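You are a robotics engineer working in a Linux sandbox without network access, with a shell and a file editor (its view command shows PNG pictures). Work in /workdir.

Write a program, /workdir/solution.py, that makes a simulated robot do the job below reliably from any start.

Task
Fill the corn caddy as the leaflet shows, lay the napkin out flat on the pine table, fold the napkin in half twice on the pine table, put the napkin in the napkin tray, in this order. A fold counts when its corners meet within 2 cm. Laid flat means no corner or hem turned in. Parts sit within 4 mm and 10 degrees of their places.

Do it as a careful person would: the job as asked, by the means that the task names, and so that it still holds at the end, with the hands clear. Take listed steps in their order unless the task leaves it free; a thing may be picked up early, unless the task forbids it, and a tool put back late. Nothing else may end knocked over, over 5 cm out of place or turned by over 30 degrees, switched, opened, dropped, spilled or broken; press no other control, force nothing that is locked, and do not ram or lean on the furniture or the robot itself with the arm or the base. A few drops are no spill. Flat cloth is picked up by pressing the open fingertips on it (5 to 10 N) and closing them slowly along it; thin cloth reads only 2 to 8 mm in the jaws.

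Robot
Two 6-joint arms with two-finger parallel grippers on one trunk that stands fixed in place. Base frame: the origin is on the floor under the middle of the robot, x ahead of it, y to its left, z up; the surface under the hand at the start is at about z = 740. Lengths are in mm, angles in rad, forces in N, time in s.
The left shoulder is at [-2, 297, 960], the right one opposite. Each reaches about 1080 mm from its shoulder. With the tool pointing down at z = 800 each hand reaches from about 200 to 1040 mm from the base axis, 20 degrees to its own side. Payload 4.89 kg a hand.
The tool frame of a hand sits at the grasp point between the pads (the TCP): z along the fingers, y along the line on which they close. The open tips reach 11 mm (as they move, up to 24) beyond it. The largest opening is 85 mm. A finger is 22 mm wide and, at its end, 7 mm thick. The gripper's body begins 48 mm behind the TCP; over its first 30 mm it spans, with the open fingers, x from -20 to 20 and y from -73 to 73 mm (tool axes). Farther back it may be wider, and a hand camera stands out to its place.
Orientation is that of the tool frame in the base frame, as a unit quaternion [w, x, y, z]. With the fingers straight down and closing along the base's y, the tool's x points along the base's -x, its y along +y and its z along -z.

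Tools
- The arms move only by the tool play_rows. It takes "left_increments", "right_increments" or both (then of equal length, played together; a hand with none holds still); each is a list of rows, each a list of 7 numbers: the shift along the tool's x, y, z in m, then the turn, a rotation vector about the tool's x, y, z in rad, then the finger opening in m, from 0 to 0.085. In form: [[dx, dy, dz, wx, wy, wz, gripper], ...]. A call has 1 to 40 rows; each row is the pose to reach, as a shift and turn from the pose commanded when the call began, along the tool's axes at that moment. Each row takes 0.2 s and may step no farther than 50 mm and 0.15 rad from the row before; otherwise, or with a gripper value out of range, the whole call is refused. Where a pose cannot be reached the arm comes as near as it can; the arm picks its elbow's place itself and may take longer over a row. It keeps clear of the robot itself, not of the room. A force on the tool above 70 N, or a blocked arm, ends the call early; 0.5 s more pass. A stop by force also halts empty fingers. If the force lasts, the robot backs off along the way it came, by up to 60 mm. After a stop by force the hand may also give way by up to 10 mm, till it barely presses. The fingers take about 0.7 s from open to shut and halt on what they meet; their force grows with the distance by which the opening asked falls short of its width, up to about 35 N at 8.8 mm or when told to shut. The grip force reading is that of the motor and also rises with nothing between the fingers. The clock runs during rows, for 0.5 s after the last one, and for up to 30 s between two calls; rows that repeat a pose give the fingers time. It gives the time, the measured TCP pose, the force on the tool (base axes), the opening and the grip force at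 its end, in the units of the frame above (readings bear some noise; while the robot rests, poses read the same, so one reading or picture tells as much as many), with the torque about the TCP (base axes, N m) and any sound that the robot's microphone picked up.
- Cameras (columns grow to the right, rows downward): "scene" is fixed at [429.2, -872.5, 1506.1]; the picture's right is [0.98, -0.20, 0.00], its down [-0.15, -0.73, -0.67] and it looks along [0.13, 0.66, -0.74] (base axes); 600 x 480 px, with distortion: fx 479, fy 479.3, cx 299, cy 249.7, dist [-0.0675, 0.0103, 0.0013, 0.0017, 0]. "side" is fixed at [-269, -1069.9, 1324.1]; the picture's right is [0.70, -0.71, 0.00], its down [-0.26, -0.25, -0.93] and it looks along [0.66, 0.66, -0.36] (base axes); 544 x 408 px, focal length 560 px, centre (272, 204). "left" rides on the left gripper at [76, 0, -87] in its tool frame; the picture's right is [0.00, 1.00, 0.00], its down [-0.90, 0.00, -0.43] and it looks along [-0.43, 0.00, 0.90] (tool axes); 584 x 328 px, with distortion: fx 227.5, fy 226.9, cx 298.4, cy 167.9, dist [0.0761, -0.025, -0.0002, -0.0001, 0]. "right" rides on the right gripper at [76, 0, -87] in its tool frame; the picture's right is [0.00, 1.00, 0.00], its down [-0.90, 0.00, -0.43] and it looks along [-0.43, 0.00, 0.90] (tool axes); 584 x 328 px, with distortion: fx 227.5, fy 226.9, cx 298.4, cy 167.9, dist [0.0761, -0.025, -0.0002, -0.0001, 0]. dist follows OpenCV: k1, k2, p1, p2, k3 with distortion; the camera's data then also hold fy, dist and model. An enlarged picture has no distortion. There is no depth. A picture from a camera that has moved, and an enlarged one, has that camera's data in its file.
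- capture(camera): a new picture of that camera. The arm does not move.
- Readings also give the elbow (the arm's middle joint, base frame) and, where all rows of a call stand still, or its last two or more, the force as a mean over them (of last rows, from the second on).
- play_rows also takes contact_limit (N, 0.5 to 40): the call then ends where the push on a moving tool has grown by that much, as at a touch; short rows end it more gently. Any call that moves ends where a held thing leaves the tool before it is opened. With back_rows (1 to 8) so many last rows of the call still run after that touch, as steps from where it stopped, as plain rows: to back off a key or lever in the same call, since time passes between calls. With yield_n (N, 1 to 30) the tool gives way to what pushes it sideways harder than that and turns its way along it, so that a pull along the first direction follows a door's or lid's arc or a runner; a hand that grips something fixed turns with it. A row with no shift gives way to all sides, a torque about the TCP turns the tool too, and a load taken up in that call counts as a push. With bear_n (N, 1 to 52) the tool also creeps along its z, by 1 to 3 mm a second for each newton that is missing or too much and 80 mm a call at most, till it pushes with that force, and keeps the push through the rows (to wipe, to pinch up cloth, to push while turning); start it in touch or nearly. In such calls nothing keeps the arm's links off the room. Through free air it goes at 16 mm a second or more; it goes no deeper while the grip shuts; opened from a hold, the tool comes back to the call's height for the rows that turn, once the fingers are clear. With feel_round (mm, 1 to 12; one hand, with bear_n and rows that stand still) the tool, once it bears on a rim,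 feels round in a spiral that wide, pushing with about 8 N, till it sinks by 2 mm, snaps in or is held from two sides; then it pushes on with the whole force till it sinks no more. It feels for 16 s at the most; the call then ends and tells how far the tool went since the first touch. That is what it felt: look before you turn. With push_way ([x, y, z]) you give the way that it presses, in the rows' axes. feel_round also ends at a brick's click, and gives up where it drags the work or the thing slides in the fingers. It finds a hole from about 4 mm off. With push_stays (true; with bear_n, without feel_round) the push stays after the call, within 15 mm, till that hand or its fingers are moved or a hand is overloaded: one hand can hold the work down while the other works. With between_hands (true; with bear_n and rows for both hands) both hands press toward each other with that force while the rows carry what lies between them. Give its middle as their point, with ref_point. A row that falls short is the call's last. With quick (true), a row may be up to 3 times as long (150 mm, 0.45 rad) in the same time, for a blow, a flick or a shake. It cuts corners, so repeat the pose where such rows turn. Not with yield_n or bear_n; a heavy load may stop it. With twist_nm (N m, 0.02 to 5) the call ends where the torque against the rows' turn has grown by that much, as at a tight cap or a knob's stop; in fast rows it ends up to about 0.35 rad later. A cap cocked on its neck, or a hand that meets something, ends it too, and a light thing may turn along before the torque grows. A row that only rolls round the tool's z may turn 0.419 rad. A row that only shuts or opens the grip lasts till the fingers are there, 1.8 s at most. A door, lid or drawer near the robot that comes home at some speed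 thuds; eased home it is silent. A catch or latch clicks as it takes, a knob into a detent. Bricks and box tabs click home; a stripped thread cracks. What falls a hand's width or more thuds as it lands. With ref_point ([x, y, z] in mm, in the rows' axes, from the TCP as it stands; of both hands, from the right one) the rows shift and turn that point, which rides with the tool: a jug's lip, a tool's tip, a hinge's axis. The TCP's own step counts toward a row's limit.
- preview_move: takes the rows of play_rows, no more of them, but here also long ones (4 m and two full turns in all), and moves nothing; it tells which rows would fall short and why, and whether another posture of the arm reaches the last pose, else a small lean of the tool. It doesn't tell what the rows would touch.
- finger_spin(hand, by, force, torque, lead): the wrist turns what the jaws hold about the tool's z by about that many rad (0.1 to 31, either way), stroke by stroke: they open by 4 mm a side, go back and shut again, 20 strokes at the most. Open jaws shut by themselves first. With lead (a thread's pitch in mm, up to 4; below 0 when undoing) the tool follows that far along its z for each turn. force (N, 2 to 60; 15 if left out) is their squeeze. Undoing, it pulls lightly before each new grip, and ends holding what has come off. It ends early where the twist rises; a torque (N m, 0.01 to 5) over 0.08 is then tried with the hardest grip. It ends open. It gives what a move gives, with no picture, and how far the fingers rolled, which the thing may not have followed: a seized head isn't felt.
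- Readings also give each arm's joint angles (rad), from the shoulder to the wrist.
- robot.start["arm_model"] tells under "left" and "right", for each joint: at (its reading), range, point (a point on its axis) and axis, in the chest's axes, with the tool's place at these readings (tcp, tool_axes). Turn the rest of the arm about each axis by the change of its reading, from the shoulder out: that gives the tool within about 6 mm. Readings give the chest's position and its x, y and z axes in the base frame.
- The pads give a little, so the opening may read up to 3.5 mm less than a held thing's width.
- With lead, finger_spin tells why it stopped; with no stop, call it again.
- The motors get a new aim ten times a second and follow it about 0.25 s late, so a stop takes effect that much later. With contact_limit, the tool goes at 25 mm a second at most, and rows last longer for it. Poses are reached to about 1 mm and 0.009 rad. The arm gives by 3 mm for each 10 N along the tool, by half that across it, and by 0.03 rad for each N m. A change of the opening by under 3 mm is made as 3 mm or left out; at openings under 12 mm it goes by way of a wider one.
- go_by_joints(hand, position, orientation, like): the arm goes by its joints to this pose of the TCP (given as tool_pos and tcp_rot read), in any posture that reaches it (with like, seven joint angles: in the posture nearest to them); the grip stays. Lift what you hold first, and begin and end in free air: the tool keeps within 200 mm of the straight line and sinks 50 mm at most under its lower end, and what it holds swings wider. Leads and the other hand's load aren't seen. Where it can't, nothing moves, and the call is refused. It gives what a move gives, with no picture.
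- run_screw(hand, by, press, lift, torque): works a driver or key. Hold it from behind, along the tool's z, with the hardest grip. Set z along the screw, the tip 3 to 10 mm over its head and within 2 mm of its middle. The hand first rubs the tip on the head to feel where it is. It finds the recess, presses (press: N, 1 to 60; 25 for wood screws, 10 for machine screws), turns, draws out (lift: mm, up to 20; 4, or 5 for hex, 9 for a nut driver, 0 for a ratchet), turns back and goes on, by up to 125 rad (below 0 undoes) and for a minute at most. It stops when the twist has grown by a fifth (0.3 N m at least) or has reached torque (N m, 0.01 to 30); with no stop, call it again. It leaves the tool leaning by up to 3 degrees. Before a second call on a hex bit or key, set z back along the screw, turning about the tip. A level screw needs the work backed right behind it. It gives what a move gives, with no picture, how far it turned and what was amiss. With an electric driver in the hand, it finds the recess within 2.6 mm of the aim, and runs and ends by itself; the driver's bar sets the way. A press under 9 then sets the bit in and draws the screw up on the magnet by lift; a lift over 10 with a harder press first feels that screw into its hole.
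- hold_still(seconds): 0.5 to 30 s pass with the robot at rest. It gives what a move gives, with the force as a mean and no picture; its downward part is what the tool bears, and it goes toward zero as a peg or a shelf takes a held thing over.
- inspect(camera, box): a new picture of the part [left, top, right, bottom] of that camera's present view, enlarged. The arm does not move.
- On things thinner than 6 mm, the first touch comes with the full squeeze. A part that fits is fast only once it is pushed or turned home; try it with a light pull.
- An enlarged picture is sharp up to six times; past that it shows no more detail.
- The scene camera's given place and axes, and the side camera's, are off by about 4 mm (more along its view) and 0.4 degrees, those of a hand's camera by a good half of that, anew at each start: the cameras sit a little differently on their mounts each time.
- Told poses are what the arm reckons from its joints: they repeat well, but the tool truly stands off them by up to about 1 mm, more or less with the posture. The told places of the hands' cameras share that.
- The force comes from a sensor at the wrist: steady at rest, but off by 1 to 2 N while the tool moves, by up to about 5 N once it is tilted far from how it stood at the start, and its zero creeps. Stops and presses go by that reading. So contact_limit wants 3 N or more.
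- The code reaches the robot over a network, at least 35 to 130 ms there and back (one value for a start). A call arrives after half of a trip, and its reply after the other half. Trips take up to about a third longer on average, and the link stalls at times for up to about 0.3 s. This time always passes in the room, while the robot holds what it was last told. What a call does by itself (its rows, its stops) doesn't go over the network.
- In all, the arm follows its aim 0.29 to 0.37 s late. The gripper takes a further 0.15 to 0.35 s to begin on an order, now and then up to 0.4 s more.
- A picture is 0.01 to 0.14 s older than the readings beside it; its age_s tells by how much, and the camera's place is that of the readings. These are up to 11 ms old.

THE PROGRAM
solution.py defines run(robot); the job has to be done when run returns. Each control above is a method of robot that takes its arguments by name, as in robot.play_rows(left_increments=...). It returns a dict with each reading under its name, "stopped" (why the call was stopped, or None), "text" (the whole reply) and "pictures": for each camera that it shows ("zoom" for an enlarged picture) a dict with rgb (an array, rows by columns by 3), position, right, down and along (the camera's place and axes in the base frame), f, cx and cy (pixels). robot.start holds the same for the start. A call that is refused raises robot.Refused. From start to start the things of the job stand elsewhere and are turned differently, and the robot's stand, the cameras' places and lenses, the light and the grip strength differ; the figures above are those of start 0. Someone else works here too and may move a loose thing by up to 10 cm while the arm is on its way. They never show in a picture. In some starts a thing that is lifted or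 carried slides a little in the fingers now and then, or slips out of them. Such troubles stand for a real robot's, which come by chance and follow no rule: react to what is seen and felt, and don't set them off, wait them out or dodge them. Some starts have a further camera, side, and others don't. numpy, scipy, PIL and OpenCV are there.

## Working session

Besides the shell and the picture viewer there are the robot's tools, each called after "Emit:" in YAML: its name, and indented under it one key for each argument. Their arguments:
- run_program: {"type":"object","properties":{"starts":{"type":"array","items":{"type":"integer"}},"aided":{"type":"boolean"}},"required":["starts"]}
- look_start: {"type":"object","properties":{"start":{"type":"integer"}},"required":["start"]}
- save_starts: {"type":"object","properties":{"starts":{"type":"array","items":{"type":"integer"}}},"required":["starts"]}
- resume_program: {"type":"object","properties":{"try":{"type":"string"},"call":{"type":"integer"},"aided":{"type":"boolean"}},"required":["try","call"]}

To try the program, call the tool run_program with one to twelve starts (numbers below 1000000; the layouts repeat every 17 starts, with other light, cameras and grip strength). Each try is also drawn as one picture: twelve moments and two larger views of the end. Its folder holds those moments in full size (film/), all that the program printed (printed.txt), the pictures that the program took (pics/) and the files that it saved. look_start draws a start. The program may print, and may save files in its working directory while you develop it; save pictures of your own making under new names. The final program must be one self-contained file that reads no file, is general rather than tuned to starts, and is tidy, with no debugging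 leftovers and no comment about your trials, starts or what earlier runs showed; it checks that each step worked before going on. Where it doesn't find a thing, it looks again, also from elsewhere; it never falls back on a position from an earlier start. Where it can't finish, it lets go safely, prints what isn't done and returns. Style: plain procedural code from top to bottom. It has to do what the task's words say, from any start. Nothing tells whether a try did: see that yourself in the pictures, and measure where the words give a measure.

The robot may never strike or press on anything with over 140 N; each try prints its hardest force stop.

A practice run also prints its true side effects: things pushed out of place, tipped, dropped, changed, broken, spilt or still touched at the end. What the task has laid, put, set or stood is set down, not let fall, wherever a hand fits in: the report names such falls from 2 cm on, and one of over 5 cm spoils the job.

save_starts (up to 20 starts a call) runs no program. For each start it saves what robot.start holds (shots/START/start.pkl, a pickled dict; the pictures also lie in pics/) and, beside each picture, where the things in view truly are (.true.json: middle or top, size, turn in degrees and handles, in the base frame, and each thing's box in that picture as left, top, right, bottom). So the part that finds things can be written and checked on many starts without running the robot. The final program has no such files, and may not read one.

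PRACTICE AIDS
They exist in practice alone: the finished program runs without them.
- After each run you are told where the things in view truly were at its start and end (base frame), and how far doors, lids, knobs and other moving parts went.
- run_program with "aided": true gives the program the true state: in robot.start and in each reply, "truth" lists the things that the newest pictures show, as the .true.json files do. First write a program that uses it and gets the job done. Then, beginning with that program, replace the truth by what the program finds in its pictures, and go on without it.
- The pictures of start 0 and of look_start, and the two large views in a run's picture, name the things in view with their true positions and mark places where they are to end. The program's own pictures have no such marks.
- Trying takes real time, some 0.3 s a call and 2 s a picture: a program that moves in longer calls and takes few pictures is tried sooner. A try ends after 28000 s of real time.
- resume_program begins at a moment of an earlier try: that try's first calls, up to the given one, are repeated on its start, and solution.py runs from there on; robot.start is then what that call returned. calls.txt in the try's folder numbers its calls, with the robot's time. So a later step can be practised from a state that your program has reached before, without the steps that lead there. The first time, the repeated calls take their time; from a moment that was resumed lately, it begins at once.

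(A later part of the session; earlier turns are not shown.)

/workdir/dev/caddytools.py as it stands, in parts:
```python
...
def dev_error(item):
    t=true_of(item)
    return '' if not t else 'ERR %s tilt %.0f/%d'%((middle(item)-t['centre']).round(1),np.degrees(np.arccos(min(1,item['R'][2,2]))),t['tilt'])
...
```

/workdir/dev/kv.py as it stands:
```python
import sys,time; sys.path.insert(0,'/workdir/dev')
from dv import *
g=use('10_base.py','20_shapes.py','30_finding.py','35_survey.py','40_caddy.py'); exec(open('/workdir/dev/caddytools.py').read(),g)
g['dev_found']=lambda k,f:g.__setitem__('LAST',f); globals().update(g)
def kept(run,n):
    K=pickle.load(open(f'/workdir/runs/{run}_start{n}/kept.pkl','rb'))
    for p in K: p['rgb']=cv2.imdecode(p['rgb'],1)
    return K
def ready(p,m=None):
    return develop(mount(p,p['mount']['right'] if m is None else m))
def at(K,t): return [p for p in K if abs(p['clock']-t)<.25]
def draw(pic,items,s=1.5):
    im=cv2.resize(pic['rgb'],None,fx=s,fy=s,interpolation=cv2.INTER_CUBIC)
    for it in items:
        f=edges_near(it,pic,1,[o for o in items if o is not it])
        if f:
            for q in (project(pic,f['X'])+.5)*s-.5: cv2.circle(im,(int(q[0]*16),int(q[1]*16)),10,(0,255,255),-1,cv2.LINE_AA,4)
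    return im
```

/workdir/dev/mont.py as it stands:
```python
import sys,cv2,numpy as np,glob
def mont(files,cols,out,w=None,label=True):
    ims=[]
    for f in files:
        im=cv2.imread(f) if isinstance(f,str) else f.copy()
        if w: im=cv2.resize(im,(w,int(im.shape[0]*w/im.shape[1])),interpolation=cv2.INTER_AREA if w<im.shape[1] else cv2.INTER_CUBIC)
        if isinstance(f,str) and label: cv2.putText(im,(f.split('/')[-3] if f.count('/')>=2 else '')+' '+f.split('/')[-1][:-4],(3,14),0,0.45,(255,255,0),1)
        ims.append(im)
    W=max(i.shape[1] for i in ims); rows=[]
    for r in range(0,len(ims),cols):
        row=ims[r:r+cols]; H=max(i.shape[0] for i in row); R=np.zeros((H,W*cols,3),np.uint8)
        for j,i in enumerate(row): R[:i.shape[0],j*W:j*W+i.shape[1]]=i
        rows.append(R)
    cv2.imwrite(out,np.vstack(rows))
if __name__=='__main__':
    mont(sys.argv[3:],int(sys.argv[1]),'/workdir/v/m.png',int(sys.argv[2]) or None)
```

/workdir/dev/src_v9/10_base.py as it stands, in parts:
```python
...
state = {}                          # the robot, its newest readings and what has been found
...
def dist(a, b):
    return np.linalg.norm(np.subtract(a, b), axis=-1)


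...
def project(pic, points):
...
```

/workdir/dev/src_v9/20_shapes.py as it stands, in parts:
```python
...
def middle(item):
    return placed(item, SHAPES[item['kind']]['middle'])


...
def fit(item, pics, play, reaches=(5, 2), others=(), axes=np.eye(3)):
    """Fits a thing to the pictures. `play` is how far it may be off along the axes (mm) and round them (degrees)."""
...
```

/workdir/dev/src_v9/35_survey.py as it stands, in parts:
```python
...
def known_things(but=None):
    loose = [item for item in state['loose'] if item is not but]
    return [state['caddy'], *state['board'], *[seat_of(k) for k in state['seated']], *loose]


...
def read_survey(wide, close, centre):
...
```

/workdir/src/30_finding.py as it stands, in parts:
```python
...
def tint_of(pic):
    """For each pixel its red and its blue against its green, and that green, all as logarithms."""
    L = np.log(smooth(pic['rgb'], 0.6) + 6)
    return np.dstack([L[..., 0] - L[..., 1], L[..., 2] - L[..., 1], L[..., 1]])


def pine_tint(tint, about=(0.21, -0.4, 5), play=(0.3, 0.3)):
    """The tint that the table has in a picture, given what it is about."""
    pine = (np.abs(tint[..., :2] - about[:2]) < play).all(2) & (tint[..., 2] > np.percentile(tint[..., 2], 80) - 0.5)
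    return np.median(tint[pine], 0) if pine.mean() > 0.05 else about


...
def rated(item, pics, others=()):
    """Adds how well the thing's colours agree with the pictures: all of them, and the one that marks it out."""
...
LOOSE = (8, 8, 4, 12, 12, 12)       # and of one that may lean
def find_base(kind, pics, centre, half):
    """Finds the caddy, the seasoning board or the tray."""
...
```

```bash
cd /workdir && cat src/60_napkin.py | sed -n 420,800p
```

```text
    over[0] = np.clip(over[0], state['edge'] + 35, state['edge'] + 370)
    held = carry([abreast(centre + 20 * inward, facing, span - 5, 830, rows=2), abreast(over, 0.7 * facing, span - 6, 1060),
                  in_lane(x, top, max(span - 7, 150), tilt)], step=70, turn=0.22, quick=True)
    if held and not whole_side:
        glide([in_lane(x, top, SIDE - 5, tilt)], contact_limit=3)
        span = hands_line()[2] - 6
    if way < 0:
        legs = [in_lane(x, 1070, span - 4, rows=2), in_lane(38, 810, span - 3, -15), in_lane(-12, ON_TABLE + 9, span - 2, -20, 2)]
    else:
        end = 375 if heap else 400
        legs = over_the_edge(span - 4, 290 if whole_side else 340) + [
            in_lane(end - 40, 818, span - 3, -5), in_lane(end, 806, span - 2, rows=2),
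            in_lane(end - 18, ON_TABLE + 2, span - 2, rows=3)]
    if not (held and carry(legs)):
        lay_down_held()
        return 0
    open_and_rise(44)
    return way


def end_hem(cloth, way, inset, least):
    """The ends, left one first, of a hem of that least length facing `way` along x, and two points `inset` behind it."""
    for _, a, b, straight in hems(cloth) if cloth['share'] > 0.48 else []:
        inward = left_of(unit(b - a))
        if -way * inward[0] > 0.8 and dist(a, b) > least and straight > 0.8:
            ends = []
            for p, q in ((a, b), (b, a))[::-way]:
                along, off = (cloth['outline'] - p) @ unit(q - p), (cloth['outline'] - p) @ inward
                ends.append(p + inward * np.median(off[(along > 10) & (along < 40) & (off < 40)]))
            ends = np.array(ends) + cloth['origin']
            lines = [p + inset * inward + np.arange(18, 60, 2)[:, None] * unit(q - p) for p, q in (ends, ends[::-1])]
            return ends, [line[np.argmax(clearance(line) > 16)] for line in lines]
    return None


def turn_over(ends, points):
    """Takes the near hem by its faces, which creases nothing, and lays the napkin down on its other side."""
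    y, span, end = state['lane'][1], min(dist(*ends), SIDE) - 38, min(388, 762 - state['edge'])
    if not splay_to_scoop(y, span):
        return 0
    lift = [in_lane(35, 812, span, 20, 2), in_lane(70, 1030, span, 8), in_lane(-25, 1135, span, -15)]
    drape = over_the_edge(span, SIDE - 18) + [in_lane(end - 48, 826, span, -24), in_lane(end, 779, span, -30, 3)]
    if not (slide_to_edge(ends, *points, y, 4) is not None and take_by_faces(y, span) and
            carry(lift, step=70, quick=True) and carry(drape)):
        lay_down_held()
        return 0
    let_slide_out(towards(0), 30)
    return 1


def overhangs(cloth):
    return cloth['outline'][:, 0].min() + cloth['origin'][0] < state['edge'] + 4


def draw_back(cloth):
    """Draws the napkin away by its far corners: back from over the table's edge, or out of a pleat."""
    hem = end_hem(cloth, 1, 12, 260)
    if hem:
        (centre, facing, _), lane = line_of(*hem[1]), state['lane']
        away = max(lane[0] + 175 - centre[0], 25 + SIDE * min(1 - cloth['share'], 0.17))
        slide(*hem[1], -facing, np.array([away, np.clip(lane[1] - centre[1], -30, 30)]), 6)
        rise()


def shortfalls(cloth, sheet):
    """The places where the hem of a nearly open napkin is turned in, each with the way from there to where it belongs."""
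    outline, found = cloth['outline'] + cloth['origin'], []
    rim, short = sheet['rim'].reshape(-1, 2), -sheet['excess'].ravel()
    while 6.5 < short.max() < 21 and len(found) < 4:
        place = rim[short.argmax()]
        crease = outline[dist(outline, place).argmin()]
        found.append((crease, unit(place - crease) * (short.max() + 1)))
        short[dist(rim, place) < 70] = 0
    return found


def stroke_out(crease, way):
    """Pushes a turned-up bit of the hem over outwards with the side of the shut fingertips, and smooths it down."""
    depth, out = dist(way, 0), unit(way)
    path = np.array([at_height(crease + (front - 11) * out, ON_TABLE + up) for front, up in
                     ((-depth - 11, -1), (4 - 0.8 * depth, -1), (0, 0.4 * depth - 1), (depth + 6, 0.15 * depth))])
    hand, other = HANDS if crease[1] > state['lane'][1] else HANDS[::-1]
    log('STROKE', crease.round(), way.round(), room_at(path[:, :2]).min().round())  #dev
    if room_at(path[:, :2]).min() > 12:
        hurry([{other: aside(other, 1000), hand: (at_height(path[0], 870), down(wrap(heading(out), 180)), 0)},
               {hand: (path[0] + 12 * UP,)}])
        glide([{hand: (p,)} for p in path], contact_limit=8)
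        peek('stroke', hand)  #dev
        glide([{hand: (at_height(pose(hand)[0], ON_TABLE - 4),)}], contact_limit=4)
        rise()


def flaws(sheet):
    """How far the worst hem, and the worst corner, of the uppermost layer falls short."""
    short = np.clip(-sheet['excess'], 0, None)
    return short[:, 2:-2].max(), (short[:, 0] - np.hypot(short[:, 2], np.roll(short[:, -3], 1))).max()


def lay_flat():
    """Spreads the napkin until it is seen to lie flat in the lane. Gives its sheet, or None.

    A hem that trails comes out flat, so the passes go end for end; when that gains nothing, a side is taken instead.
    """
    way, misses, turns, bundles, tucks, share, stroked, pleated = 0, 0, 0, 0, 0, 0, False, False
    scoops, folded = 3 * room_to_scoop(), 'open side' in state
    while state['now']['clock'] < PATIENCE:
        cloth, loose = find_napkin(), state.pop('open side', np.zeros(2))
        if cloth and (pleated and cloth['share'] > 0.8 or (way < 0 or cloth['share'] > 0.93) and overhangs(cloth)):
            draw_back(cloth)
            cloth, pleated = find_napkin(), False
        if cloth is None:
            return None
        if dev_late(): return None  #dev
        sheet = top_layer(cloth)
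        dent, ear = flaws(sheet) if sheet else (SIDE, SIDE)
        tucks += bool(sheet and not stroked and 9 <= dent < 16 and (sheet['excess'] < -7).sum() < 9)
        if dent < (9 if tucks < 4 else 16) and ear < 6.5 and cloth['share'] > 0.95 and hands_for(*midline(sheet)):
            if dent >= 9:
                print(f'A snag in the hem, {dent:.0f} mm deep, did not come out.')
            return sheet
        if sheet and not stroked and shortfalls(cloth, sheet):
            for crease, short in shortfalls(cloth, sheet):
                stroke_out(crease, short)
            stroked = True
            continue
        bundles = bundles + 1 if cloth['share'] < 0.33 else 0
        stuck = turns > 2 or turns > 1 and cloth['share'] < share + 0.03
        near = scoops and not (stuck or loose.any()) and end_hem(cloth, -1, 24, 250 if cloth['share'] < 0.78 else 334)
        narrow = cloth['share'] > 0.78 and not end_hem(cloth, -1, 24, 334)
        hem = choose_hem(cloth, way, stuck and way or narrow, loose)
        choice = hem or not (loose.any() or bundles > 2) and choose_tips(cloth, way)
        log('TURN' if near else 'PASS', choice and not near and (choice[1].round(1), bool(choice[2]), not hem))  #dev
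        if misses >= 2 or not (near or choice):
            fetch(cloth, np.array([-way, 0]) if bundles > 2 else loose)
            way, misses, bundles = 1, 0, 0
        else:
            way = turn_over(*near) if near else spread(*choice, not hem, scoops, folded and cloth['share'] < 0.53)
            misses, scoops = 0 if way else misses + 1, scoops - bool(near and not way)
        pleated = bool(way > 0 and not scoops and hem and hem[1][0] < -0.8)
        turns, share, stroked = (turns + 1 if way else 3) if near else 0, cloth['share'], False
    return None


# ---------------------------------------------------------------- folding the napkin and putting it away

def midline(sheet):
    """The two points, near one first, at which the flat napkin is pinched for its first fold."""
    near, far = sheet['rim'][[1, 3], 12]
    insets = 15 - np.minimum(sheet['excess'][[1, 3], 12], 0)
    return near + insets[0] * unit(far - near), far - insets[1] * unit(far - near)


def corners_of(cloth):
    """The corners of the folded napkin: near left, near right, far right and far left."""
    box = box_of(cloth) + cloth['origin']
    near, far = np.split(box[np.argsort(box[:, 0])], 2)
    return np.array([*near[np.argsort(-near[:, 1])], *far[np.argsort(far[:, 1])]])


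def within(box, k, onward, backward):
    """The point that lies so far along the two sides of the box from its corner `k`."""
    return box[k] + onward * unit(box[(k + 1) % 4] - box[k]) + backward * unit(box[k - 1] - box[k])


def fold_over(facing, ahead, end, run, taut, bite, lean):
    """With the fold line `bite` deep in the fingers: lifts the napkin clear and draws it down along `ahead` to `end`."""
    centre, was, span = hands_line()
    hang = ON_TABLE + SIDE / 2 - bite
    start, tilt = end - run * ahead, -lean * np.sign(ahead @ towards(facing))
    held = carry([abreast(centre, was, span - 1, 800, rows=2), abreast(centre, was, span - 1, 860, rows=2),
                  abreast(centre, was, taut, hang + 18, rows=2),
                  abreast(start, facing, taut, hang + 18, rows=4), abreast(start, facing, taut, hang + 10, rows=2)])
    if held and carry([abreast(start + 0.3 * run * ahead, facing, taut, hang - 32, rows=3, tilt=0.4 * tilt),
                       abreast(end - 0.3 * run * ahead, facing, taut, 795, tilt=0.85 * tilt),
                       abreast(end - 30 * ahead, facing, taut, 778, rows=2, tilt=tilt),
                       abreast(end, facing, taut, ON_TABLE + 5, rows=2, tilt=tilt)]):
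        let_slide_out(ahead, lean)
    else:
        lay_down_held()


def half_gap(half):
    """How far the upper corners of the halved napkin are from those beneath, going by how the lower layer stands out."""
    rim, excess = half['rim'], half['excess']
    along = unit(rim[2, -1] - rim[2, 0])
    gaps = []
    for skew, end, hem, fold in (((rim[0, 0] - rim[2, -1]) @ along, excess[3, 21], excess[0, 2], np.median(excess[2, 15:23])),
                                 ((rim[2, 0] - rim[0, -1]) @ along, excess[1, 3], excess[0, 22], np.median(excess[2, 2:10]))):
        gaps.append(np.hypot(end if end > 3 else max(skew - 3, 0), hem if hem > 3 else 2 * max(fold, 0)))
    log('gap', np.round(gaps), np.round([half['beyond'], flaws(half)[1]]))  #dev
    return max(gaps)


def neat_half(cloth, red_corner):
    half = cloth and top_layer(cloth, 1, red_corner)
    if half: log('ears', dog_eared(cloth, half, 0), dog_eared(cloth, half, -1), half['excess'][2, [0, -1]].min())  #dev
    return bool(half and half_gap(half) < 13 + state['slack'] and half['beyond'] < 25 and flaws(half)[1] < 11 and
                (half['excess'][2, [0, -1]] > (-9, -17)).all() and not any(dog_eared(cloth, half, end) for end in (0, -1)))


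def first_fold(sheet):
    """Folds the flat napkin over the midline that runs away from the robot. Gives its corners if they meet."""
    points, state['bearing'] = midline(sheet), {'right': (180, 0)}
    along = unit(points[0] - points[1])
    if not pinch(*points, 42, 12, (-4 * along, 4 * along)):
        return lay_down_held()
    end = state['lane'] + (-38, -50)
    end[1] = min(end[1], ARM_AXIS['right'][1] + np.sqrt(876 ** 2 - (end[0] + 100) ** 2) - 220)
    fold_over(90, towards(-90), end, 220, hands_line()[2] + SIDE - 32 - dist(*points), 17, 30)
    state['open side'] = towards(90)
    cloth = look_at_napkin(end + (8, 70), 110, TABLE + 4)
    return corners_of(cloth) if neat_half(cloth, sheet['red_corner']) else None


def quarter_gap(quarter, mirrored=False):
    """How far apart the four corners of the folded napkin are, going by how the lower layers stand out round the top one."""
    excess = quarter['excess'][[0, 3, 2, 1], ::-1] if mirrored else quarter['excess']
    lengthwise = max(excess[3, 19:22].max(), 0) + 2 * max(excess[1, 3:6].mean() + 1, 0)
    crosswise = max(excess[0, 3:6].max(), 0) + max(excess[2, 19:22].max() + 1, 0)
    log('gap', np.round([excess[3, 19:22].max(), excess[1, 3:6].mean(), excess[0, 3:6].max(), excess[2, 19:22].max(), quarter['beyond'], np.hypot(lengthwise, crosswise)]))  #dev
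    return np.hypot(lengthwise, crosswise)


def neat_quarter(cloth, most, red_corner, hems_side=(0, 1), mirrored=False):
    quarter = cloth and top_layer(cloth, 2, red_corner, hems_side)
    if quarter: log('ears', dog_eared(cloth, quarter, -mirrored), quarter['excess'].min())  #dev
    return bool(quarter and quarter_gap(quarter, mirrored) < most and quarter['excess'].min() > -12 and
                not dog_eared(cloth, quarter, -mirrored))


def overhang_end(box, red_corner):
    """Slides the halved napkin till its near end is seen to overhang the table's edge. Gives its corners then."""
    for allowed in (6, 7, 10):
        inset = max(29, state['edge'] + 16 - box[:2, 0].min())
        aim = slide_to_edge(box, within(box, 0, 18, inset), within(box, 1, inset, 18))
        rise()
        cloth = look_at_napkin((box if aim is None else aim).mean(0), 110, TABLE + 4)
        half = cloth and top_layer(cloth, 1, red_corner)
        if not half:
            break
        box = half['rim'][:, -1]
        log('overhang', (state['edge'] - box[:2, 0]).round())  #dev
        if np.abs(state['edge'] - OVERHANG - box[:2, 0]).max() < allowed:
            return box
    return None


def take_both_layers(box, red_corner):
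    """Takes the near end of the halved napkin by its faces, once more if the jaws got one layer only. Gives its corners."""
    for attempt in range(2):
        box = overhang_end(box, red_corner)
        if box is None:
            break
        hurry([abreast(box[:2].mean(0) + (60, 0), 0, 240, 950, 85)])
        y, span = box[:2, 1].mean(), dist(*box[:2]) - 32
        slope = SCOOP if too_cramped(y, span, STEEP) else STEEP
        log('slope', slope)  #dev
        if take_by_faces(y, span, 0, slope) and max(map(width, HANDS)) > 1.75:
            return box
        lay_down_held()
        cloth = look_at_napkin(box.mean(0), 110, TABLE + 4)
        if not neat_half(cloth, red_corner):
            break
        box = corners_of(cloth)
    return None


def fold_end_over(box, red_corner):
    """Lays the near end of the halved napkin on its far end. Gives the middle of the result."""
    box = take_both_layers(box, red_corner)
    if box is None:
        return None
    (centre, _, span), (end, facing, _) = hands_line(), line_of(box[3], box[2])
    way = end - (24 + state['edge'] - centre[0]) * towards(facing) - centre
    arc = (0.1, 50, 24, 2), (0.43, 147, 10, 4), (0.53, 147, 0, 2), (0.72, 112, -15, 3), (0.87, 65, -25, 3), (1, 15, -30, 3)
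    if not carry([abreast(centre + f * way, f * facing, span + 5, TABLE + TIP + z, None, rows, tilt)
                  for f, z, tilt, rows in arc]):
        return lay_down_held()
    let_slide_out(towards(facing), 30)
    return end - (SIDE / 4, 0)


def fold_by_midline(box):
    """Folds the halved napkin over its short midline, for want of room at the table's edge. Gives the middle of the result.

    The right hand pinches at the folded edge. The left one shuts on the open edge while the right one
    drags the napkin along, so that the table doesn't hold the lower layer back.
    """
    left, right = box[[0, 3]].mean(0), box[[1, 2]].mean(0)
    along, opening = unit(right - left), 51
    if not come_down(left + 19 * along, right - 12 * along, opening):
        return lay_down_held()
    press_shut(['right'], 10, ['left'])
    p, q = pose('left')[0], pose('right')[0]
    glide([at_rest()] + [{'left': (p + at_height(6 * k * along, 0), None, gap), 'right': (q + at_height((6 * k + 3) * along, 0),)}
                         for k, gap in enumerate([opening] + closing(opening), 1)] + [at_rest()], bear_n=14)
    fold_over(0, towards(180), state['lane'] + (-120, 10), 300, hands_line()[2] - 1, 22, 30)
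    return state['lane'] + (-50, 10)


def second_fold(box, red_corner):
    """Folds the halved napkin again, with the fold towards the robot. Gives its corners if they meet."""
    at = fold_end_over(box, red_corner) if room_to_scoop() else fold_by_midline(box)
    if at is None:
        return None
    state['open side'] = towards(45)
    cloth = look_at_napkin(at, 50, TABLE + 7)
    neat = neat_quarter(cloth, 15.5 + state['slack'], -red_corner if room_to_scoop() else red_corner)
    return corners_of(cloth) if neat else None


def take_first_fold(box):
    """Turns the folded napkin so that its first fold overhangs the table's edge, and takes that by its faces."""
    box = slide_to_edge(np.roll(box, -1, 0), within(box, 0, 20, 32), within(box, 2, 31, 20))
    return box is not None and take_by_faces(box[1, 1] + 82, 134, 5)


def shove_up_fold(box):
    """Holds the folded napkin down with one finger of each hand while the other shoves its last fold up against it."""
    inward = at_height(left_of(unit(box[1] - box[0])), 0)
    if come_down(within(box, 0, 16, 12), within(box, 1, 12, 16), 36, 4, 6):
        glide([{h: (pose(h)[0] + inward * (36 - max(gap, 6)) / 2, None, gap) for h in HANDS}
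               for gap in [36] + closing(36)], bear_n=8)
    return all(holding(h) for h in HANDS)


def tray_path(span, way, back, splay):
    """The legs that draw the hanging napkin into the tray, `way` along it from `back` behind its middle, and then rise."""
    tray, facing = state['tray']['p'][:2], heading(state['tray']['R'][:, 0])
    state['bearing'] = {hand: (0, splay) for hand in HANDS}
    arc = ((-back - 5, 975, 28, 1), (-back, 938, 28, 3), (-back * 0.6 - 8, 920, 28, 2), (-42, 888, 24, 2), (4, 838, 20, 2),
           (46, 800, 16, 2), (68, ON_TABLE + 15, 15, 2), (78, ON_TABLE + 110, 6, 1))
    return [abreast(tray + forward * way * towards(facing), facing, span, z, None, rows, -way * lean)
            for forward, z, lean, rows in arc]


def into_tray(box, red_corner):
    """Draws the folded napkin in over the tray's rim, which keeps its free edges straight. Tells whether it lies folded there."""
    if not find_tray():
        return False
    state['open side'] = towards(-45 if room_to_scoop() else 45)
    if not (take_first_fold(box) if room_to_scoop() else shove_up_fold(box)):
        return lay_down_held()
    centre, was, span = hands_line()
    tray, facing = state['tray']['p'][:2], heading(state['tray']['R'][:, 0])
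    lift = [abreast(centre + (25, 0), was, span, 815, rows=2, tilt=22), abreast(centre + (110, 0), was, span, 975, tilt=15)]
    options = [(way, back, splay) for way, back in ((1, 140), (1, 115), (-1, 140), (-1, 115), (1, 90)) for splay in (0, -15)]
    way, back, splay = next(((way, back, splay) for way, back, splay in options if
                             playable(lift[1:] + tray_path(span - 5, way, back + 12, splay))), options[-2])
    log('way', way, back, splay)  #dev
    ahead, path = way * towards(facing), tray_path(span, way, back, splay)
    if not (carry(lift + path[:2]) and carry(path[2:-1])):
        return lay_down_held()
    let_slide_out(ahead, 15, 30)
    (x, y), side = red_corner, towards(facing + 90)
    red_corner, hems_side = (y * ahead - way * x * side, -ahead) if room_to_scoop() else (way * x * ahead + y * side, side)
    state['open side'] = unit(hems_side + way * left_of(hems_side))
    cloth = look_at_napkin(tray, 50, TABLE + 13)
    return (neat_quarter(cloth, 17.5 + state['slack'] / 2, red_corner, hems_side, way > 0) and
            beside(state['tray'], cloth['outline'] + cloth['origin']).max() < 0)


def put_napkin_away():
    """Lays the napkin flat, folds it twice and puts it in the tray, starting over when a step fails. Gives what is not done."""
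    state['lane'] = np.array([state['edge'] + 230, state['caddy']['p'][1] + 320])
    if not find_tray():
        return 'the tray was not found, and the napkin was left alone'
    for attempt in range(12):
        sheet, state['slack'] = lay_flat(), min(1.3 * attempt, 4)
        if sheet is None:
            return 'the napkin is not laid flat, folded or put in its tray'
        log('FOLD1')  #dev
        half = first_fold(sheet)
        if half is not None: log('FOLD2')  #dev
        quarter = None if half is None else second_fold(half, sheet['red_corner'])
        if quarter is not None: log('TRAY')  #dev
        if quarter is not None and into_tray(quarter, sheet['red_corner']):
            return None
    return 'the napkin is not neatly folded in its tray'
```

```bash
cd /workdir && cat > dev/wb3.py <<'EOF'
import sys,glob; sys.path.insert(0,'/workdir/dev')
from kv import *
from PIL import Image
run,n=sys.argv[1],int(sys.argv[2])
K=kept(run,n)
state['pine']={'right':pine_tint(tint_of({'rgb':np.array(Image.open(f'runs/{run}_start{n}/pics/000_right.png').convert('RGB'))}))}
state.update(seated=[],loose=[],board=[],failed=[])
print([(round(p['clock']),p['rgb'].shape[1],round(p['f'])) for p in K[:30]])
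c=find_base('caddy',[ready(K[0])],np.add(K[0]['position'],(50,0,0)),230); print(c and (c['p'],c['met'],c['like']))
state['caddy']=c
i=5
wide=[ready(p) for p in K[i:i+6:2]]; close=[ready(p) for p in K[i+1:i+6:2]]
state['truth']=K[i]['truth']
read_survey(wide,close,c['p']+(165,-10,0))
for it in state['loose']: print(it['kind'],'met %.2f mark %.2f like %.2f'%(it['met'],it['mark'],it['like']),dev_error(it))
print(state['edge'],[ (b['met'],b['like']) for b in state['board']])
EOF
python3 dev/wb3.py 060 52; python3 dev/wb3.py 060 64; python3 dev/wb3.py 060 67
```

```text
[(4, 584, 228), (6, 584, 615), (8, 584, 337), (10, 584, 458), (13, 584, 325), (16, 584, 228), (16, 584, 474), (18, 584, 228), (18, 584, 393), (21, 584, 228), (21, 584, 477), (40, 584, 1181), (42, 584, 865), (62, 584, 228), (62, 584, 477), (64, 584, 228), (64, 584, 393), (67, 584, 228), (67, 584, 477), (84, 584, 1171), (86, 584, 856), (101, 584, 414), (110, 584, 966), (112, 584, 954), (123, 584, 228), (123, 584, 526), (125, 584, 428), (129, 584, 526), (133, 584, 930), (136, 584, 919)]
(array([ 505.04823253, -322.80598624,  739.78189924]), np.float64(0.806211729848764), np.float64(0.7680110216620759))
cup met 0.52 mark 0.95 like 0.77 ERR [ 0.  -0.1  1.2] tilt 2/0
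lid met 0.83 mark 0.84 like 0.95 ERR [0.1 0.7 2.1] tilt 2/0
lavender met 0.64 mark 0.30 like 0.56 ERR [0.6 0.5 1. ] tilt 1/0
chili met 0.59 mark 0.95 like 0.89 ERR [0.2 0.  0.8] tilt 91/90
holder met 0.72 mark 0.99 like 0.98 ERR [-0.9  0.3  0.5] tilt 88/90
holder met 0.69 mark 0.99 like 0.98 ERR [-1.2  0.1  1.7] tilt 89/90
salt met 0.76 mark 1.00 like 0.83 ERR [0.8 0.6 0.9] tilt 91/90
402.20875147756533 [(np.float64(0.7126570454471659), np.float64(0.7842623739468598))]
[(4, 584, 228), (7, 584, 641), (8, 584, 349), (11, 584, 419), (13, 584, 312), (17, 584, 228), (17, 584, 474), (19, 584, 228), (19, 584, 391), (22, 584, 228), (22, 584, 474), (37, 584, 909), (39, 584, 897), (51, 584, 228), (51, 584, 533), (53, 584, 445), (58, 584, 540), (62, 584, 919), (65, 584, 930), (68, 584, 909), (72, 584, 908), (83, 584, 228), (83, 584, 533), (85, 584, 443), (90, 584, 537), (94, 584, 930), (97, 584, 930), (100, 584, 908), (103, 584, 908), (115, 584, 228)]
(array([ 354.4884368 , -407.41238932,  740.61145811]), np.float64(0.811796655365416), np.float64(0.8017310418220032))
cup met 0.65 mark 0.89 like 0.77 ERR [ 1.1 -1.6 -2. ] tilt 3/0
lid met 0.85 mark 0.85 like 0.93 ERR [-0.2 -1.6  0.7] tilt 2/0
lavender met 0.70 mark 0.68 like 0.75 ERR [-1.2 -1.   0.3] tilt 0/0
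chili met 0.74 mark 0.94 like 0.86 ERR [-0.9 -1.7  0.5] tilt 1/0
holder met 0.83 mark 0.98 like 0.96 ERR [-0.5 -2.1  0.2] tilt 90/90
holder met 0.78 mark 0.99 like 0.97 ERR [-0.2 -1.3  0.2] tilt 90/90
salt met 0.73 mark 1.00 like 0.50 ERR [-0.4 -0.7  0.4] tilt 0/0
253.31785398837695 [(np.float64(0.7170371725023789), np.float64(0.7673744171431238))]
[(4, 584, 228), (6, 584, 630), (8, 584, 345), (10, 584, 430), (13, 584, 314), (16, 584, 228), (16, 584, 477), (18, 584, 228), (18, 584, 389), (21, 584, 228), (21, 584, 472), (35, 584, 942), (37, 584, 949), (49, 584, 228), (49, 584, 529), (51, 584, 438), (56, 584, 525), (60, 584, 919), (62, 584, 930), (64, 584, 966), (67, 584, 954), (80, 584, 992), (82, 584, 954), (84, 584, 228), (84, 584, 472), (87, 584, 228), (87, 584, 389), (89, 584, 228), (89, 584, 478), (100, 584, 954)]
(array([ 392.85621853, -415.77211533,  740.02471296]), np.float64(0.7870714043338372), np.float64(0.7694565100823713))
cup met 0.60 mark 0.86 like 0.77 ERR [ 2.5  1.  -0.7] tilt 5/0
lid met 0.86 mark 0.82 like 0.94 ERR [0.9 0.1 2. ] tilt 2/0
lavender met 0.62 mark 0.68 like 0.80 ERR [ 0.9 -0.2  1.2] tilt 1/0
chili met 0.69 mark 0.78 like 0.82 ERR [1.  0.5 1. ] tilt 1/0
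holder met 0.73 mark 0.97 like 0.95 ERR [0.8 0.1 0.8] tilt 88/90
holder met 0.68 mark 0.98 like 0.97 ERR [ 0.9 -1.1  1.1] tilt 92/90
salt met 0.64 mark 1.00 like 0.55 ERR [ 1.3 -0.   1.6] tilt 0/0
304.27807129095595 [(np.float64(0.6825784242031182), np.float64(0.741908687461334))]
```

```bash
cd /workdir && cat > dev/wb4.py <<'EOF'
exec(open('/workdir/dev/wb3.py').read())
ims=[]
for i,p in enumerate(K[:-1]):
    if p['f']>800 and K[i+1]['f']>800 and 0<K[i+1]['clock']-p['clock']<3.2 and p['clock']<400:
        pics=[ready(p),ready(K[i+1])]
        c=pics[1]['position']+pics[1]['along']*(pics[1]['position'][2]-770)/-pics[1]['along'][2]
        ctr=lambda it: dist(project(pics[1],middle(it)),np.array(pics[1]['rgb'].shape[1::-1])/2)
        it=min(state['loose'],key=ctr)
        if ctr(it)<40:
            f=rated(fit(it,pics,LOOSE,(6,3,1.5),known_things(it)),pics,known_things(it))
            print(round(p['clock']),it['kind'],'met %.2f mark %.2f'%(f['met'],f['mark']))
            if it['kind']=='lavender' and len(ims)<2: ims+= [p['rgb'] for p in pics]
from PIL import Image
Image.fromarray(np.hstack(ims)).save('v/m.png')
EOF
python3 dev/wb4.py 060 52 | tail -20
```

```text
[(4, 584, 228), (6, 584, 615), (8, 584, 337), (10, 584, 458), (13, 584, 325), (16, 584, 228), (16, 584, 474), (18, 584, 228), (18, 584, 393), (21, 584, 228), (21, 584, 477), (40, 584, 1181), (42, 584, 865), (62, 584, 228), (62, 584, 477), (64, 584, 228), (64, 584, 393), (67, 584, 228), (67, 584, 477), (84, 584, 1171), (86, 584, 856), (101, 584, 414), (110, 584, 966), (112, 584, 954), (123, 584, 228), (123, 584, 526), (125, 584, 428), (129, 584, 526), (133, 584, 930), (136, 584, 919)]
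(array([ 505.04823253, -322.80598624,  739.78189924]), np.float64(0.806211729848764), np.float64(0.7680110216620759))
cup met 0.52 mark 0.95 like 0.77 ERR [ 0.  -0.1  1.2] tilt 2/0
lid met 0.83 mark 0.84 like 0.95 ERR [0.1 0.7 2.1] tilt 2/0
lavender met 0.64 mark 0.30 like 0.56 ERR [0.6 0.5 1. ] tilt 1/0
chili met 0.59 mark 0.95 like 0.89 ERR [0.2 0.  0.8] tilt 91/90
holder met 0.72 mark 0.99 like 0.98 ERR [-0.9  0.3  0.5] tilt 88/90
holder met 0.69 mark 0.99 like 0.98 ERR [-1.2  0.1  1.7] tilt 89/90
salt met 0.76 mark 1.00 like 0.83 ERR [0.8 0.6 0.9] tilt 91/90
402.20875147756533 [(np.float64(0.7126570454471659), np.float64(0.7842623739468598))]
40 chili met 0.53 mark 0.96
136 lavender met 0.65 mark 0.17
139 lavender met 0.64 mark 0.22
164 lavender met 0.65 mark 0.22
194 lavender met 0.64 mark 0.23
215 salt met 0.61 mark 1.00
361 lavender met 0.65 mark 0.22
382 lavender met 0.64 mark 0.22
```

View /workdir/v/m.png

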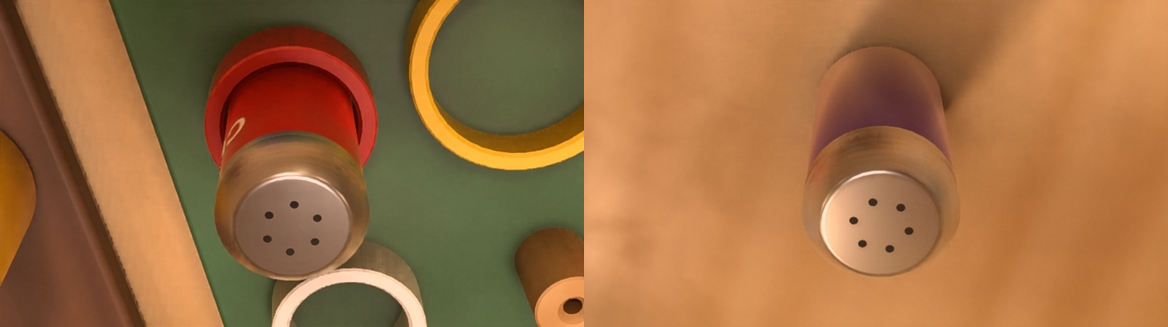

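```bash
cd /workdir && cat dev/seq.py; cat dev/devtools.py | head -90; python3 dev/seq.py 060; ls runs/060_start58
```

```text
import sys,glob,re
for d in sorted(glob.glob('/workdir/runs/%s_start*'%sys.argv[1]),key=lambda d:int(d.split('start')[1])):
    if len(sys.argv)>2 and d.split('start')[1] not in sys.argv[2:]: continue
    out=[];n=0
    for l in open(d+'/log.txt'):
        t,_,r=l.strip().partition(' ')
        if r.startswith('VIEW'):
            m=re.match(r'VIEW (\d+)[= ](\S+)',r); q=re.search(r'Q\d+',r); h=re.search(r'H (\S+)',r); f=re.search(r'f\d+/\d+',r)
            hh=h and 'H%d'%max(sum(x*x for x in p)**.5 for p in eval(h.group(1)))
            out.append('%s:%s'%(m.group(1),q.group() if q else hh if h else m.group(2)[1:] if m.group(2)[0]=='0' else m.group(2))+(f.group() if f and float(m.group(2))>.94 else ''))
            real=re.search(r'real (\d+)',r)
        elif r.startswith('RESULT'):
            if n<1: out.append('**%s@%s/%s**'%('OK' if 'None' in r else 'FAIL',t.split('.')[0],real and real.group(1)))
            n+= 'None' not in r
        elif r.startswith('ears'):
            if 'True' in r: out.append('EAR')
        else:
            for k,v in (('PASS','p'),('TURN','T'),('FETCH','Fe'),('LOST','L'),('STROKE','s'),('FOLD1','F1'),('FOLD2','F2'),('TRAY','TR'),('CRASH','CRASH'),('CADDY','CADDY'),('stopped','!')):
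                if r.startswith(k) and not (k=='stopped' and ('contact' in r or 'touch' in r or 'left the' in r)): out.append(v)
    print(d.split('start')[1],' '.join(out)); print()


import json, os
STARTS={(600,0):0,(555,78):1,(560,-1):2,(560,20):3,(554,83):4,(547,122):5,(558,54):6,(553,91):7,(556,72):8,(640,119):9,(560,8):10,(560,4):11,(561,15):12,(560,-8):13,(643,106):14,(557,60):15,(620,-22):16}
def startno(robot):
    p=robot.start['left_tool_pos']
    return STARTS[min(STARTS,key=lambda k:np.hypot(k[0]-p[0],k[1]-p[1]))]
def log(*a):
    open('log.txt','a').write('%.1f '%state['now']['clock']+' '.join(map(str,a))+'\n')
def info():
    return str([np.round(pose(h)[0]).astype(int).tolist() for h in HANDS]).replace(' ','')+' '+str([width(h) for h in HANDS])
def truth(name):
    return [t for t in state.get('truth') or [] if t['name']==name]
def gaps():
    n=truth('napkin')
    if not n: return None
    k=np.array(n[0]['own_corners'])
    return [round(float(dist(k[i],k[j]))) for i,j in ((0,1),(2,3),(1,2),(3,0),(0,2),(1,3))]
def layers():
    n=truth('napkin')
    if not n: return ''
    k=np.array(n[0]['own_corners']); g=gaps()
    if max(g)<70: return 'Q%d '%max(g)+str((k-np.r_[k[:,:2].mean(0),740]).round().astype(int).tolist()).replace(' ','')
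    for pairs in (((0,1),(2,3)),((1,2),(3,0))):
        if max(dist(k[i],k[j]) for i,j in pairs)<70:
            return 'H '+str([(k[i]-k[j]).round().astype(int).tolist() for i,j in sorted(pairs,key=lambda p:-k[p[0],0])]).replace(' ','')
    return 'z '+str([int(p[2]-740) for p in k]).replace(' ','') if n[0]['lies_open']>.88 else ''
def dev_view(rgb,seen,o,c):
    n=truth('napkin'); state['k']=state.get('k',0)+1; state['true_corners']=np.array(n[0]['own_corners']) if n else None
    np.savez_compressed('map%02d.npz'%state['k'],rgb=rgb,seen=seen,o=o,true=np.array(n[0]['own_corners']) if n else 0,open=n[0]['lies_open'] if n else 0)
    if not c: log('VIEW',state['k'],'none'); return
    fs=top_layer(c,0) if c['share']>.8 else None
    log('VIEW %d=%.2f'%(state['k'],c['share']),'(%.2f)'%n[0]['lies_open'] if n and c['share']>.88 else '','f%d/%d'%flaws(fs) if fs else '',layers(),'real',round(time.time()-state['t0']))
def dev_tray(t,low):
    q=[x for x in truth('napkin tray') if 'top' in x]
    log('tray',t['p'][:2].round(),'met %.2f'%t['met'],q and (t['p'][:2]-q[0]['top'][:2]).round(1),'lane',state['lane'].round(),'width',round(2*(state['lane'][1]-low)))
def dev_late():
    return time.time()-state['t0']>state.get('limit',1e9)
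def begin(robot):
    state.update(robot=robot,now=robot.start,truth=robot.start.get('truth'),t0=time.time())
    state['opening']={h:(lambda w:0 if w<15 else min(w,85))(robot.start[h+'_width']) for h in HANDS}
    if all(h in robot.start['pictures'] for h in HANDS): state['lenses']={h:(robot.start['pictures'][h],pose(h)) for h in HANDS}
    state['mount']={h:np.zeros(6) for h in HANDS}; state['bearing']={}
def shot(tag):
    p=enlarge('left',[150,100,446,270]); cv2.imwrite('s%02d_%s.jpg'%(state['k'],tag),p['rgb'][...,::-1])
def scene_shot(tag):
    m=hands_line()[0]; u=project(state['robot'].start['pictures']['scene'],at_height(m,830))
    p=enlarge('scene',[u[0]-80,u[1]-64,u[0]+80,u[1]+64]); cv2.imwrite('c%02d_%s.jpg'%(state['k'],tag),p['rgb'][...,::-1])
def corner_shots(c,fs):
    import pickle; pic=capture('right'); out=[]
    for q in fs['corners']:
        u=project(pic,at_height(q,741)); u=np.clip(u,(56,32),(527,295)); out.append(enlarge('right',[u[0]-55,u[1]-31,u[0]+55,u[1]+31]))
    pickle.dump((out,fs['rim'],state['true_corners']),open('corners%02d.pkl'%state['k'],'wb'))
def peek(tag,hand='left'):
    state['n']=state.get('n',0)+1
    p=enlarge(hand,[170,95,426,250]); cv2.imwrite('p%02d_%s.jpg'%(state['n'],tag),p['rgb'][...,::-1]); n=truth('napkin'); log(tag,info(),n and str((np.array(n[0]['own_corners'])-np.r_[hands_line()[0],740]).round().astype(int).tolist()).replace(' ',''),round(time.time()-state['t0']))
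def resumed():
    p=pose('right')[0]; state['lane']=p[:2]+(0,52)
    rgb,seen,o=top_map(state['robot'].start['pictures']['zoom'],state['lane']); c=cloth_map(rgb,seen); c['origin']=o
    return c
def tray_view():
    t=state['tray'][0]
    hurry([{'right':(at_height(state['lane']+(0,-200),1000),down(90),85),'left':([t[0],t[1]+52,1050],down(-90),85)},{'left':()}])
    rgb,seen,o=top_map(enlarge('left',[105,0,490,216]),t,z=748.); c=cloth_map(rgb,seen); c and c.update(origin=o); dev_view(rgb,seen,o,c)
def counter(tag):
    for k in range(1000):
        try: os.mkdir('/tmp/%s_%d'%(tag,k)); return k
        except FileExistsError: pass
def scene(robot,no):
    import glob
    begin(robot); state['lenses']={h:(capture(h),pose(h)) for h in HANDS}
    layout(no)
def layout(no):
    import glob
    t=[json.load(open(f)) for k in (no,no+17,no+34) for f in glob.glob(f'/workdir/shots/{k}/pics/*.true.json')]; t=sum([x if isinstance(x,list) else x.get('things',x) for x in t],[])
    get=lambda n,k:[x for x in t if x['name']==n and k in x][0]
    mk=lambda kind,x,extra=0:thing(kind,at_height(x['centre'],TABLE),turned(UP,x['yaw']+extra))
    state['edge']=get('pine table','top')['top'][0]-395
    state['tray']=mk('tray',get('napkin tray','centre')); state['tray']['R']=turned(UP,wrap(get('napkin tray','centre')['yaw'],90))
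    state['caddy']=mk('caddy',get('corn caddy','centre')); state['board']=[mk('board',get('seasoning board','centre'))]
    low=max(b['p'][1]+np.abs(b['R'][1])@footprint(b) for b in (state['caddy'],*state['board'])); tray=state['tray']
    state['lane']=np.array([state['edge']+230,(low+tray['p'][1]-np.abs(tray['R'][1])@footprint(tray))/2])
    log('scene',no,state['edge'],state['lane'].round(),tray['p'][:2],round(heading(tray['R'][:,0])))
def rel():
    n=truth('napkin')
    return n and str((np.array(n[0]['own_corners'])-(state['edge'],round(state['lane'][1]),740)).round().astype(int).tolist()).replace(' ','')
52 ! ! ! !

54 ! ! ! ! ! ! ! ! ! ! ! ! ! ! ! CADDY 1:.21 p ! 2:H69 p ! 3:.53 p ! 4:.68 T 5:.98f2/2 F1 6:H8 F2 7:H8 8:Q9 TR 9:Q12 **OK@581/1641**

55 ! ! ! ! ! CADDY 1:.24 p ! 2:.63 T 3:.96f2/4 F1 4:H13 F2 5:H13 L 6:.26 p Fe L 7:.40 p ! 8:.50 T 9:.90 p 10:.83 T L 11:.94 12:.98f14/12 p 13:.78 T 14:.91 T 15:.98f8/10 T 16:.91 p 17:.70 T 18:.88 p 19:.81 T 20:.91 T 21:.99f11/16 T 22:.92 p 23:.75 T 24:.90 p 25:.81 26:.83 T 27:.99f2/9 s 28:1.00f1/8 T 29:.99f2/10 s s s 30:1.00f2/6 F1 31:H11 32:H11 p 33:.83 T 34:.99f2/4 F1 35:H6 F2 36:H5 L 37:H57 38:H57 p 39:.77 T 40:.89 p 41:.75 T 42:.99f2/2 F1 43:H9 F2 44:H9 45:Q15 TR 46:Q7 **OK@1380/4185**

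56 ! ! ! ! ! ! ! CADDY 1:.25 p ! 2:.56 p ! 3:.67 T 4:.88 T 5:1.00f2/4 F1 6:H7 F2 7:H8 8:Q11 TR 9:Q10 **OK@536/1424**

58 ! ! ! ! ! ! ! ! CADDY 1:.23 p ! 2:.23 p ! 3:.33 p Fe L 4:.32 p ! 5:.62 p ! 6:.73 T 7:.84 p 8:.83 T 9:1.00f2/5 F1 10:H10 F2 11:H10 L 12:H47 13:H47 p 14:.83 T 15:.99f2/4 F1 16:H22 F2 17:H22 18:Q19 TR 19:Q12 **OK@875/2414**

60 ! ! ! ! ! ! ! ! ! CADDY 1:.21 p ! 2:.32 p ! 3:.55 T 4:.97f4/6 F1 5:H8 F2 6:H8 7:Q21 TR 8:Q30 9:none 10:Q30 p Fe ! L 11:.25 p ! 12:.30 p ! 13:.70 T 14:.99f4/3 F1 15:H5 F2 16:H5 17:H5 18:Q11 TR 19:Q7 **OK@740/2212**

61 ! ! ! ! ! ! ! ! ! ! CADDY 1:.22 p ! 2:.22 p ! 3:.46 p 4:.42 p ! 5:.40 p ! 6:.73 T 7:.98f4/2 F1 8:H11 F2 9:H11 10:Q14 TR 11:Q7 **OK@595/1788**

62 ! ! ! ! ! ! ! ! ! ! ! ! ! CADDY 1:.24 p ! 2:.50 p ! 3:.66 p 4:.80 5:.99f4/1 F1 6:H4 F2 7:H47 8:H47 p Fe L 9:.39 p ! 10:.77 p 11:.83 12:.96f28/1 p 13:.82 p 14:.78 p 15:.83 16:1.00f2/3 F1 17:H5 F2 18:Q28 19:Q28 p Fe ! L 20:.40 p ! 21:.51 p ! 22:.67 p 23:.81 24:.98f2/7 s 25:.98f2/7 p 26:.86 27:.93 s ! s s s 28:.81 p 29:.85 30:1.00f3/3 F1 31:H2 F2 32:H10 33:H10 p Fe L 34:.37 p ! 35:.50 p ! 36:.56 p ! 37:.63 p ! 38:.80 p 39:.84 40:.92 s ! s ! s s ! 41:.88 p 42:.90 43:.99f3/7 s ! 44:.89 45:.89 p 46:.83 47:.92 **FAIL@1463/4408**

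64 ! ! ! ! ! ! ! ! CADDY 1:.22 p ! 2:.59 T L 3:.65 p ! ! ! 4:.70 T 5:.97f4/3 F1 6:H8 F2 7:H8 8:Q12 TR 9:Q11 **OK@593/1577**

65 ! ! ! ! ! ! ! ! ! CADDY 1:.22 p ! 2:.55 p 3:.78 T 4:.99f1/4 F1 5:H3 F2 6:H5 7:Q9 TR 8:Q6 **OK@497/1330**

66 ! ! ! ! ! ! ! ! CADDY 1:.23 p ! 2:.53 T 3:.95f2/7 s 4:.98f2/4 F1 5:H11 F2 6:H10 7:.25 8:.25 p Fe L 9:.39 p ! 10:.34 p ! 11:.52 T 12:.95f26/8 T 13:.99f2/4 F1 14:H3 F2 15:H4 16:Q12 TR 17:Q14 **OK@712/2010**

67 ! ! ! ! ! CADDY 1:.23 p ! 2:.50 p ! 3:.53 p ! 4:.68 T 5:.99f2/4 F1 6:H6 F2 7:H6 8:H6 9:Q6 TR 10:Q6 **OK@529/1455**

calls.txt
film
film.png
kept.pkl
log.txt
map01.npz
map02.npz
map03.npz
map04.npz
map05.npz
map06.npz
map07.npz
map08.npz
map09.npz
map10.npz
map11.npz
map12.npz
map13.npz
map14.npz
map15.npz
map16.npz
map17.npz
map18.npz
map19.npz
p01_under.jpg
p02_faces.jpg
p03_under.jpg
p04_faces.jpg
p05_under.jpg
p06_faces.jpg
p07_under.jpg
p08_faces.jpg
p09_under.jpg
p10_faces.jpg
p11_under.jpg
p12_faces.jpg
pics
printed.txt
solution.py
```

```bash
cd /workdir && grep -n -A14 "VIEW 15=" runs/060_start58/log.txt | cut -c1-220; grep -n -A12 "VIEW 17=" runs/060_start58/log.txt | cut -c1-220; echo; grep -A8 "VIEW 7=" runs/060_start60/log.txt | cut -c1-220; cat dev/maps.py
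```

```text
216:788.5 VIEW 15=0.99 (1.00) f2/4 z [1,9,1,9] real 2099
217-788.5 FOLD1
218-793.8 stopped play_rows stopped in row 3 (left hand): the held thing left the tool; the commanded pose is now the measured one
219-802.3 pinch 0 [[446,-48,765],[766,-53,765]] [3.6, 3.1]
220-804.3 lifted [[445,-47,789],[765,-54,788]] [2.0, 2.0]
221-816.5 VIEW 16=0.50   H [[-7,-5,9],[17,-15,-1]] real 2186
222-816.5 ears False False -3.5969
223-816.5 gap [0. 0.] [4. 5.]
224-816.5 FOLD2
225-819.0 zero [[0.2, 0.1, 0.7], [2.1, -0.2, 1.0]]
226-824.5 VIEW 17=0.49   H [[-7,-5,9],[16,-15,2]] real 2210
227-824.5 overhang [20. 17.]
228-826.9 slope 39
229-831.4 under [[425,38,742],[426,-107,742]] [84.8, 84.8] [[302,96,1],[-40,71,0],[-56,86,-2],[295,91,10]] 2218
230-835.1 faces [[397,38,771],[396,-107,771]] [2.0, 2.0] [[331,96,1],[-4,70,17],[-15,80,32],[324,91,10]] 2235
226:824.5 VIEW 17=0.49   H [[-7,-5,9],[16,-15,2]] real 2210
227-824.5 overhang [20. 17.]
228-826.9 slope 39
229-831.4 under [[425,38,742],[426,-107,742]] [84.8, 84.8] [[302,96,1],[-40,71,0],[-56,86,-2],[295,91,10]] 2218
230-835.1 faces [[397,38,771],[396,-107,771]] [2.0, 2.0] [[331,96,1],[-4,70,17],[-15,80,32],[324,91,10]] 2235
231-845.1 VIEW 18=0.25   Q19 [[0,6,1],[-6,-9,12],[10,0,8],[-4,3,5]] real 2273
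232-845.1 ears False -4.2
233-845.1 gap [ 4.  2.  6.  1.  6. 13.]
234-845.1 TRAY
235-848.5 tray [549. 274.] met 0.59 [-3.2  1.9] lane [634. -51.] width 385
236-851.0 zero [[0.5, -0.3, 0.3], [1.6, -0.5, 0.6]]
237-859.3 under [[429,45,743],[430,-89,743]] [85.1, 85.1] [[123,-78,1],[107,-71,12],[117,-86,9],[120,-74,5]] 2318
238-863.0 faces [[399,45,773],[399,-89,773]] [2.8, 3.1] [[153,-77,1],[137,-70,12],[147,-85,9],[150,-73,5]] 2338

503.2 VIEW 7=0.25   Q21 [[0,5,1],[-5,-7,14],[10,-6,4],[-5,8,2]] real 1279
503.2 ears False -4.2
503.2 gap [ 7. -1. 11.  2. 14. 15.]
503.2 TRAY
506.8 tray [477. 323.] met 0.62 [-0.3  2.5] lane [532. -46.] width 416
509.4 zero [[0.7, 0.0, 0.3], [0.0, 0.5, 0.3]]
518.5 under [[328,56,743],[328,-78,744]] [85.3, 85.3] [[125,-76,1],[111,-74,14],[114,-88,5],[126,-72,2]] 1336
522.3 faces [[297,56,774],[296,-78,774]] [2.9, 2.9] [[159,-70,1],[145,-69,13],[149,-83,5],[160,-66,2]] 1364
522.3 way 1 140 -15
import numpy as np,cv2,sys,glob
sys.path.insert(0,'/workdir/dev')
from mont import mont
# maps.py RUN cols W start:first[:last] ...
run=sys.argv[1]; cols=int(sys.argv[2]); W=int(sys.argv[3]); ims=[]
for a in sys.argv[4:]:
    s,*r=a.split(':'); r=[int(x) for x in r] or [1]
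    for k in range(r[0],(r[1] if len(r)>1 else r[0]+cols-1)+1):
        try: d=np.load(f'runs/{run}_start{s}/map{k:02d}.npz')
        except Exception: ims.append(np.zeros((500,540,3),np.uint8)); continue
        im=np.ascontiguousarray(d['rgb'][50:550,30:570,::-1])
        im=np.uint8(np.clip(im*(200/np.percentile(im,95)),0,255))
        if np.ndim(d['true']):
            for i,q in enumerate(d['true']): cv2.circle(im,tuple((q[:2]-d['o']-(30,50)).astype(int)),6,[(255,0,0),(0,200,0),(0,0,0),(255,255,0)][i],-1)
        cv2.putText(im,f'{s}:{k} {float(d["open"]):.2f}',(5,490),0,1,(255,255,255),2); ims.append(im)
mont(ims,cols,'v/m.png',W)
```

```bash
cd /workdir && python3 dev/maps.py 060 2 1400 58:16:17
```

```text
(no output)
```

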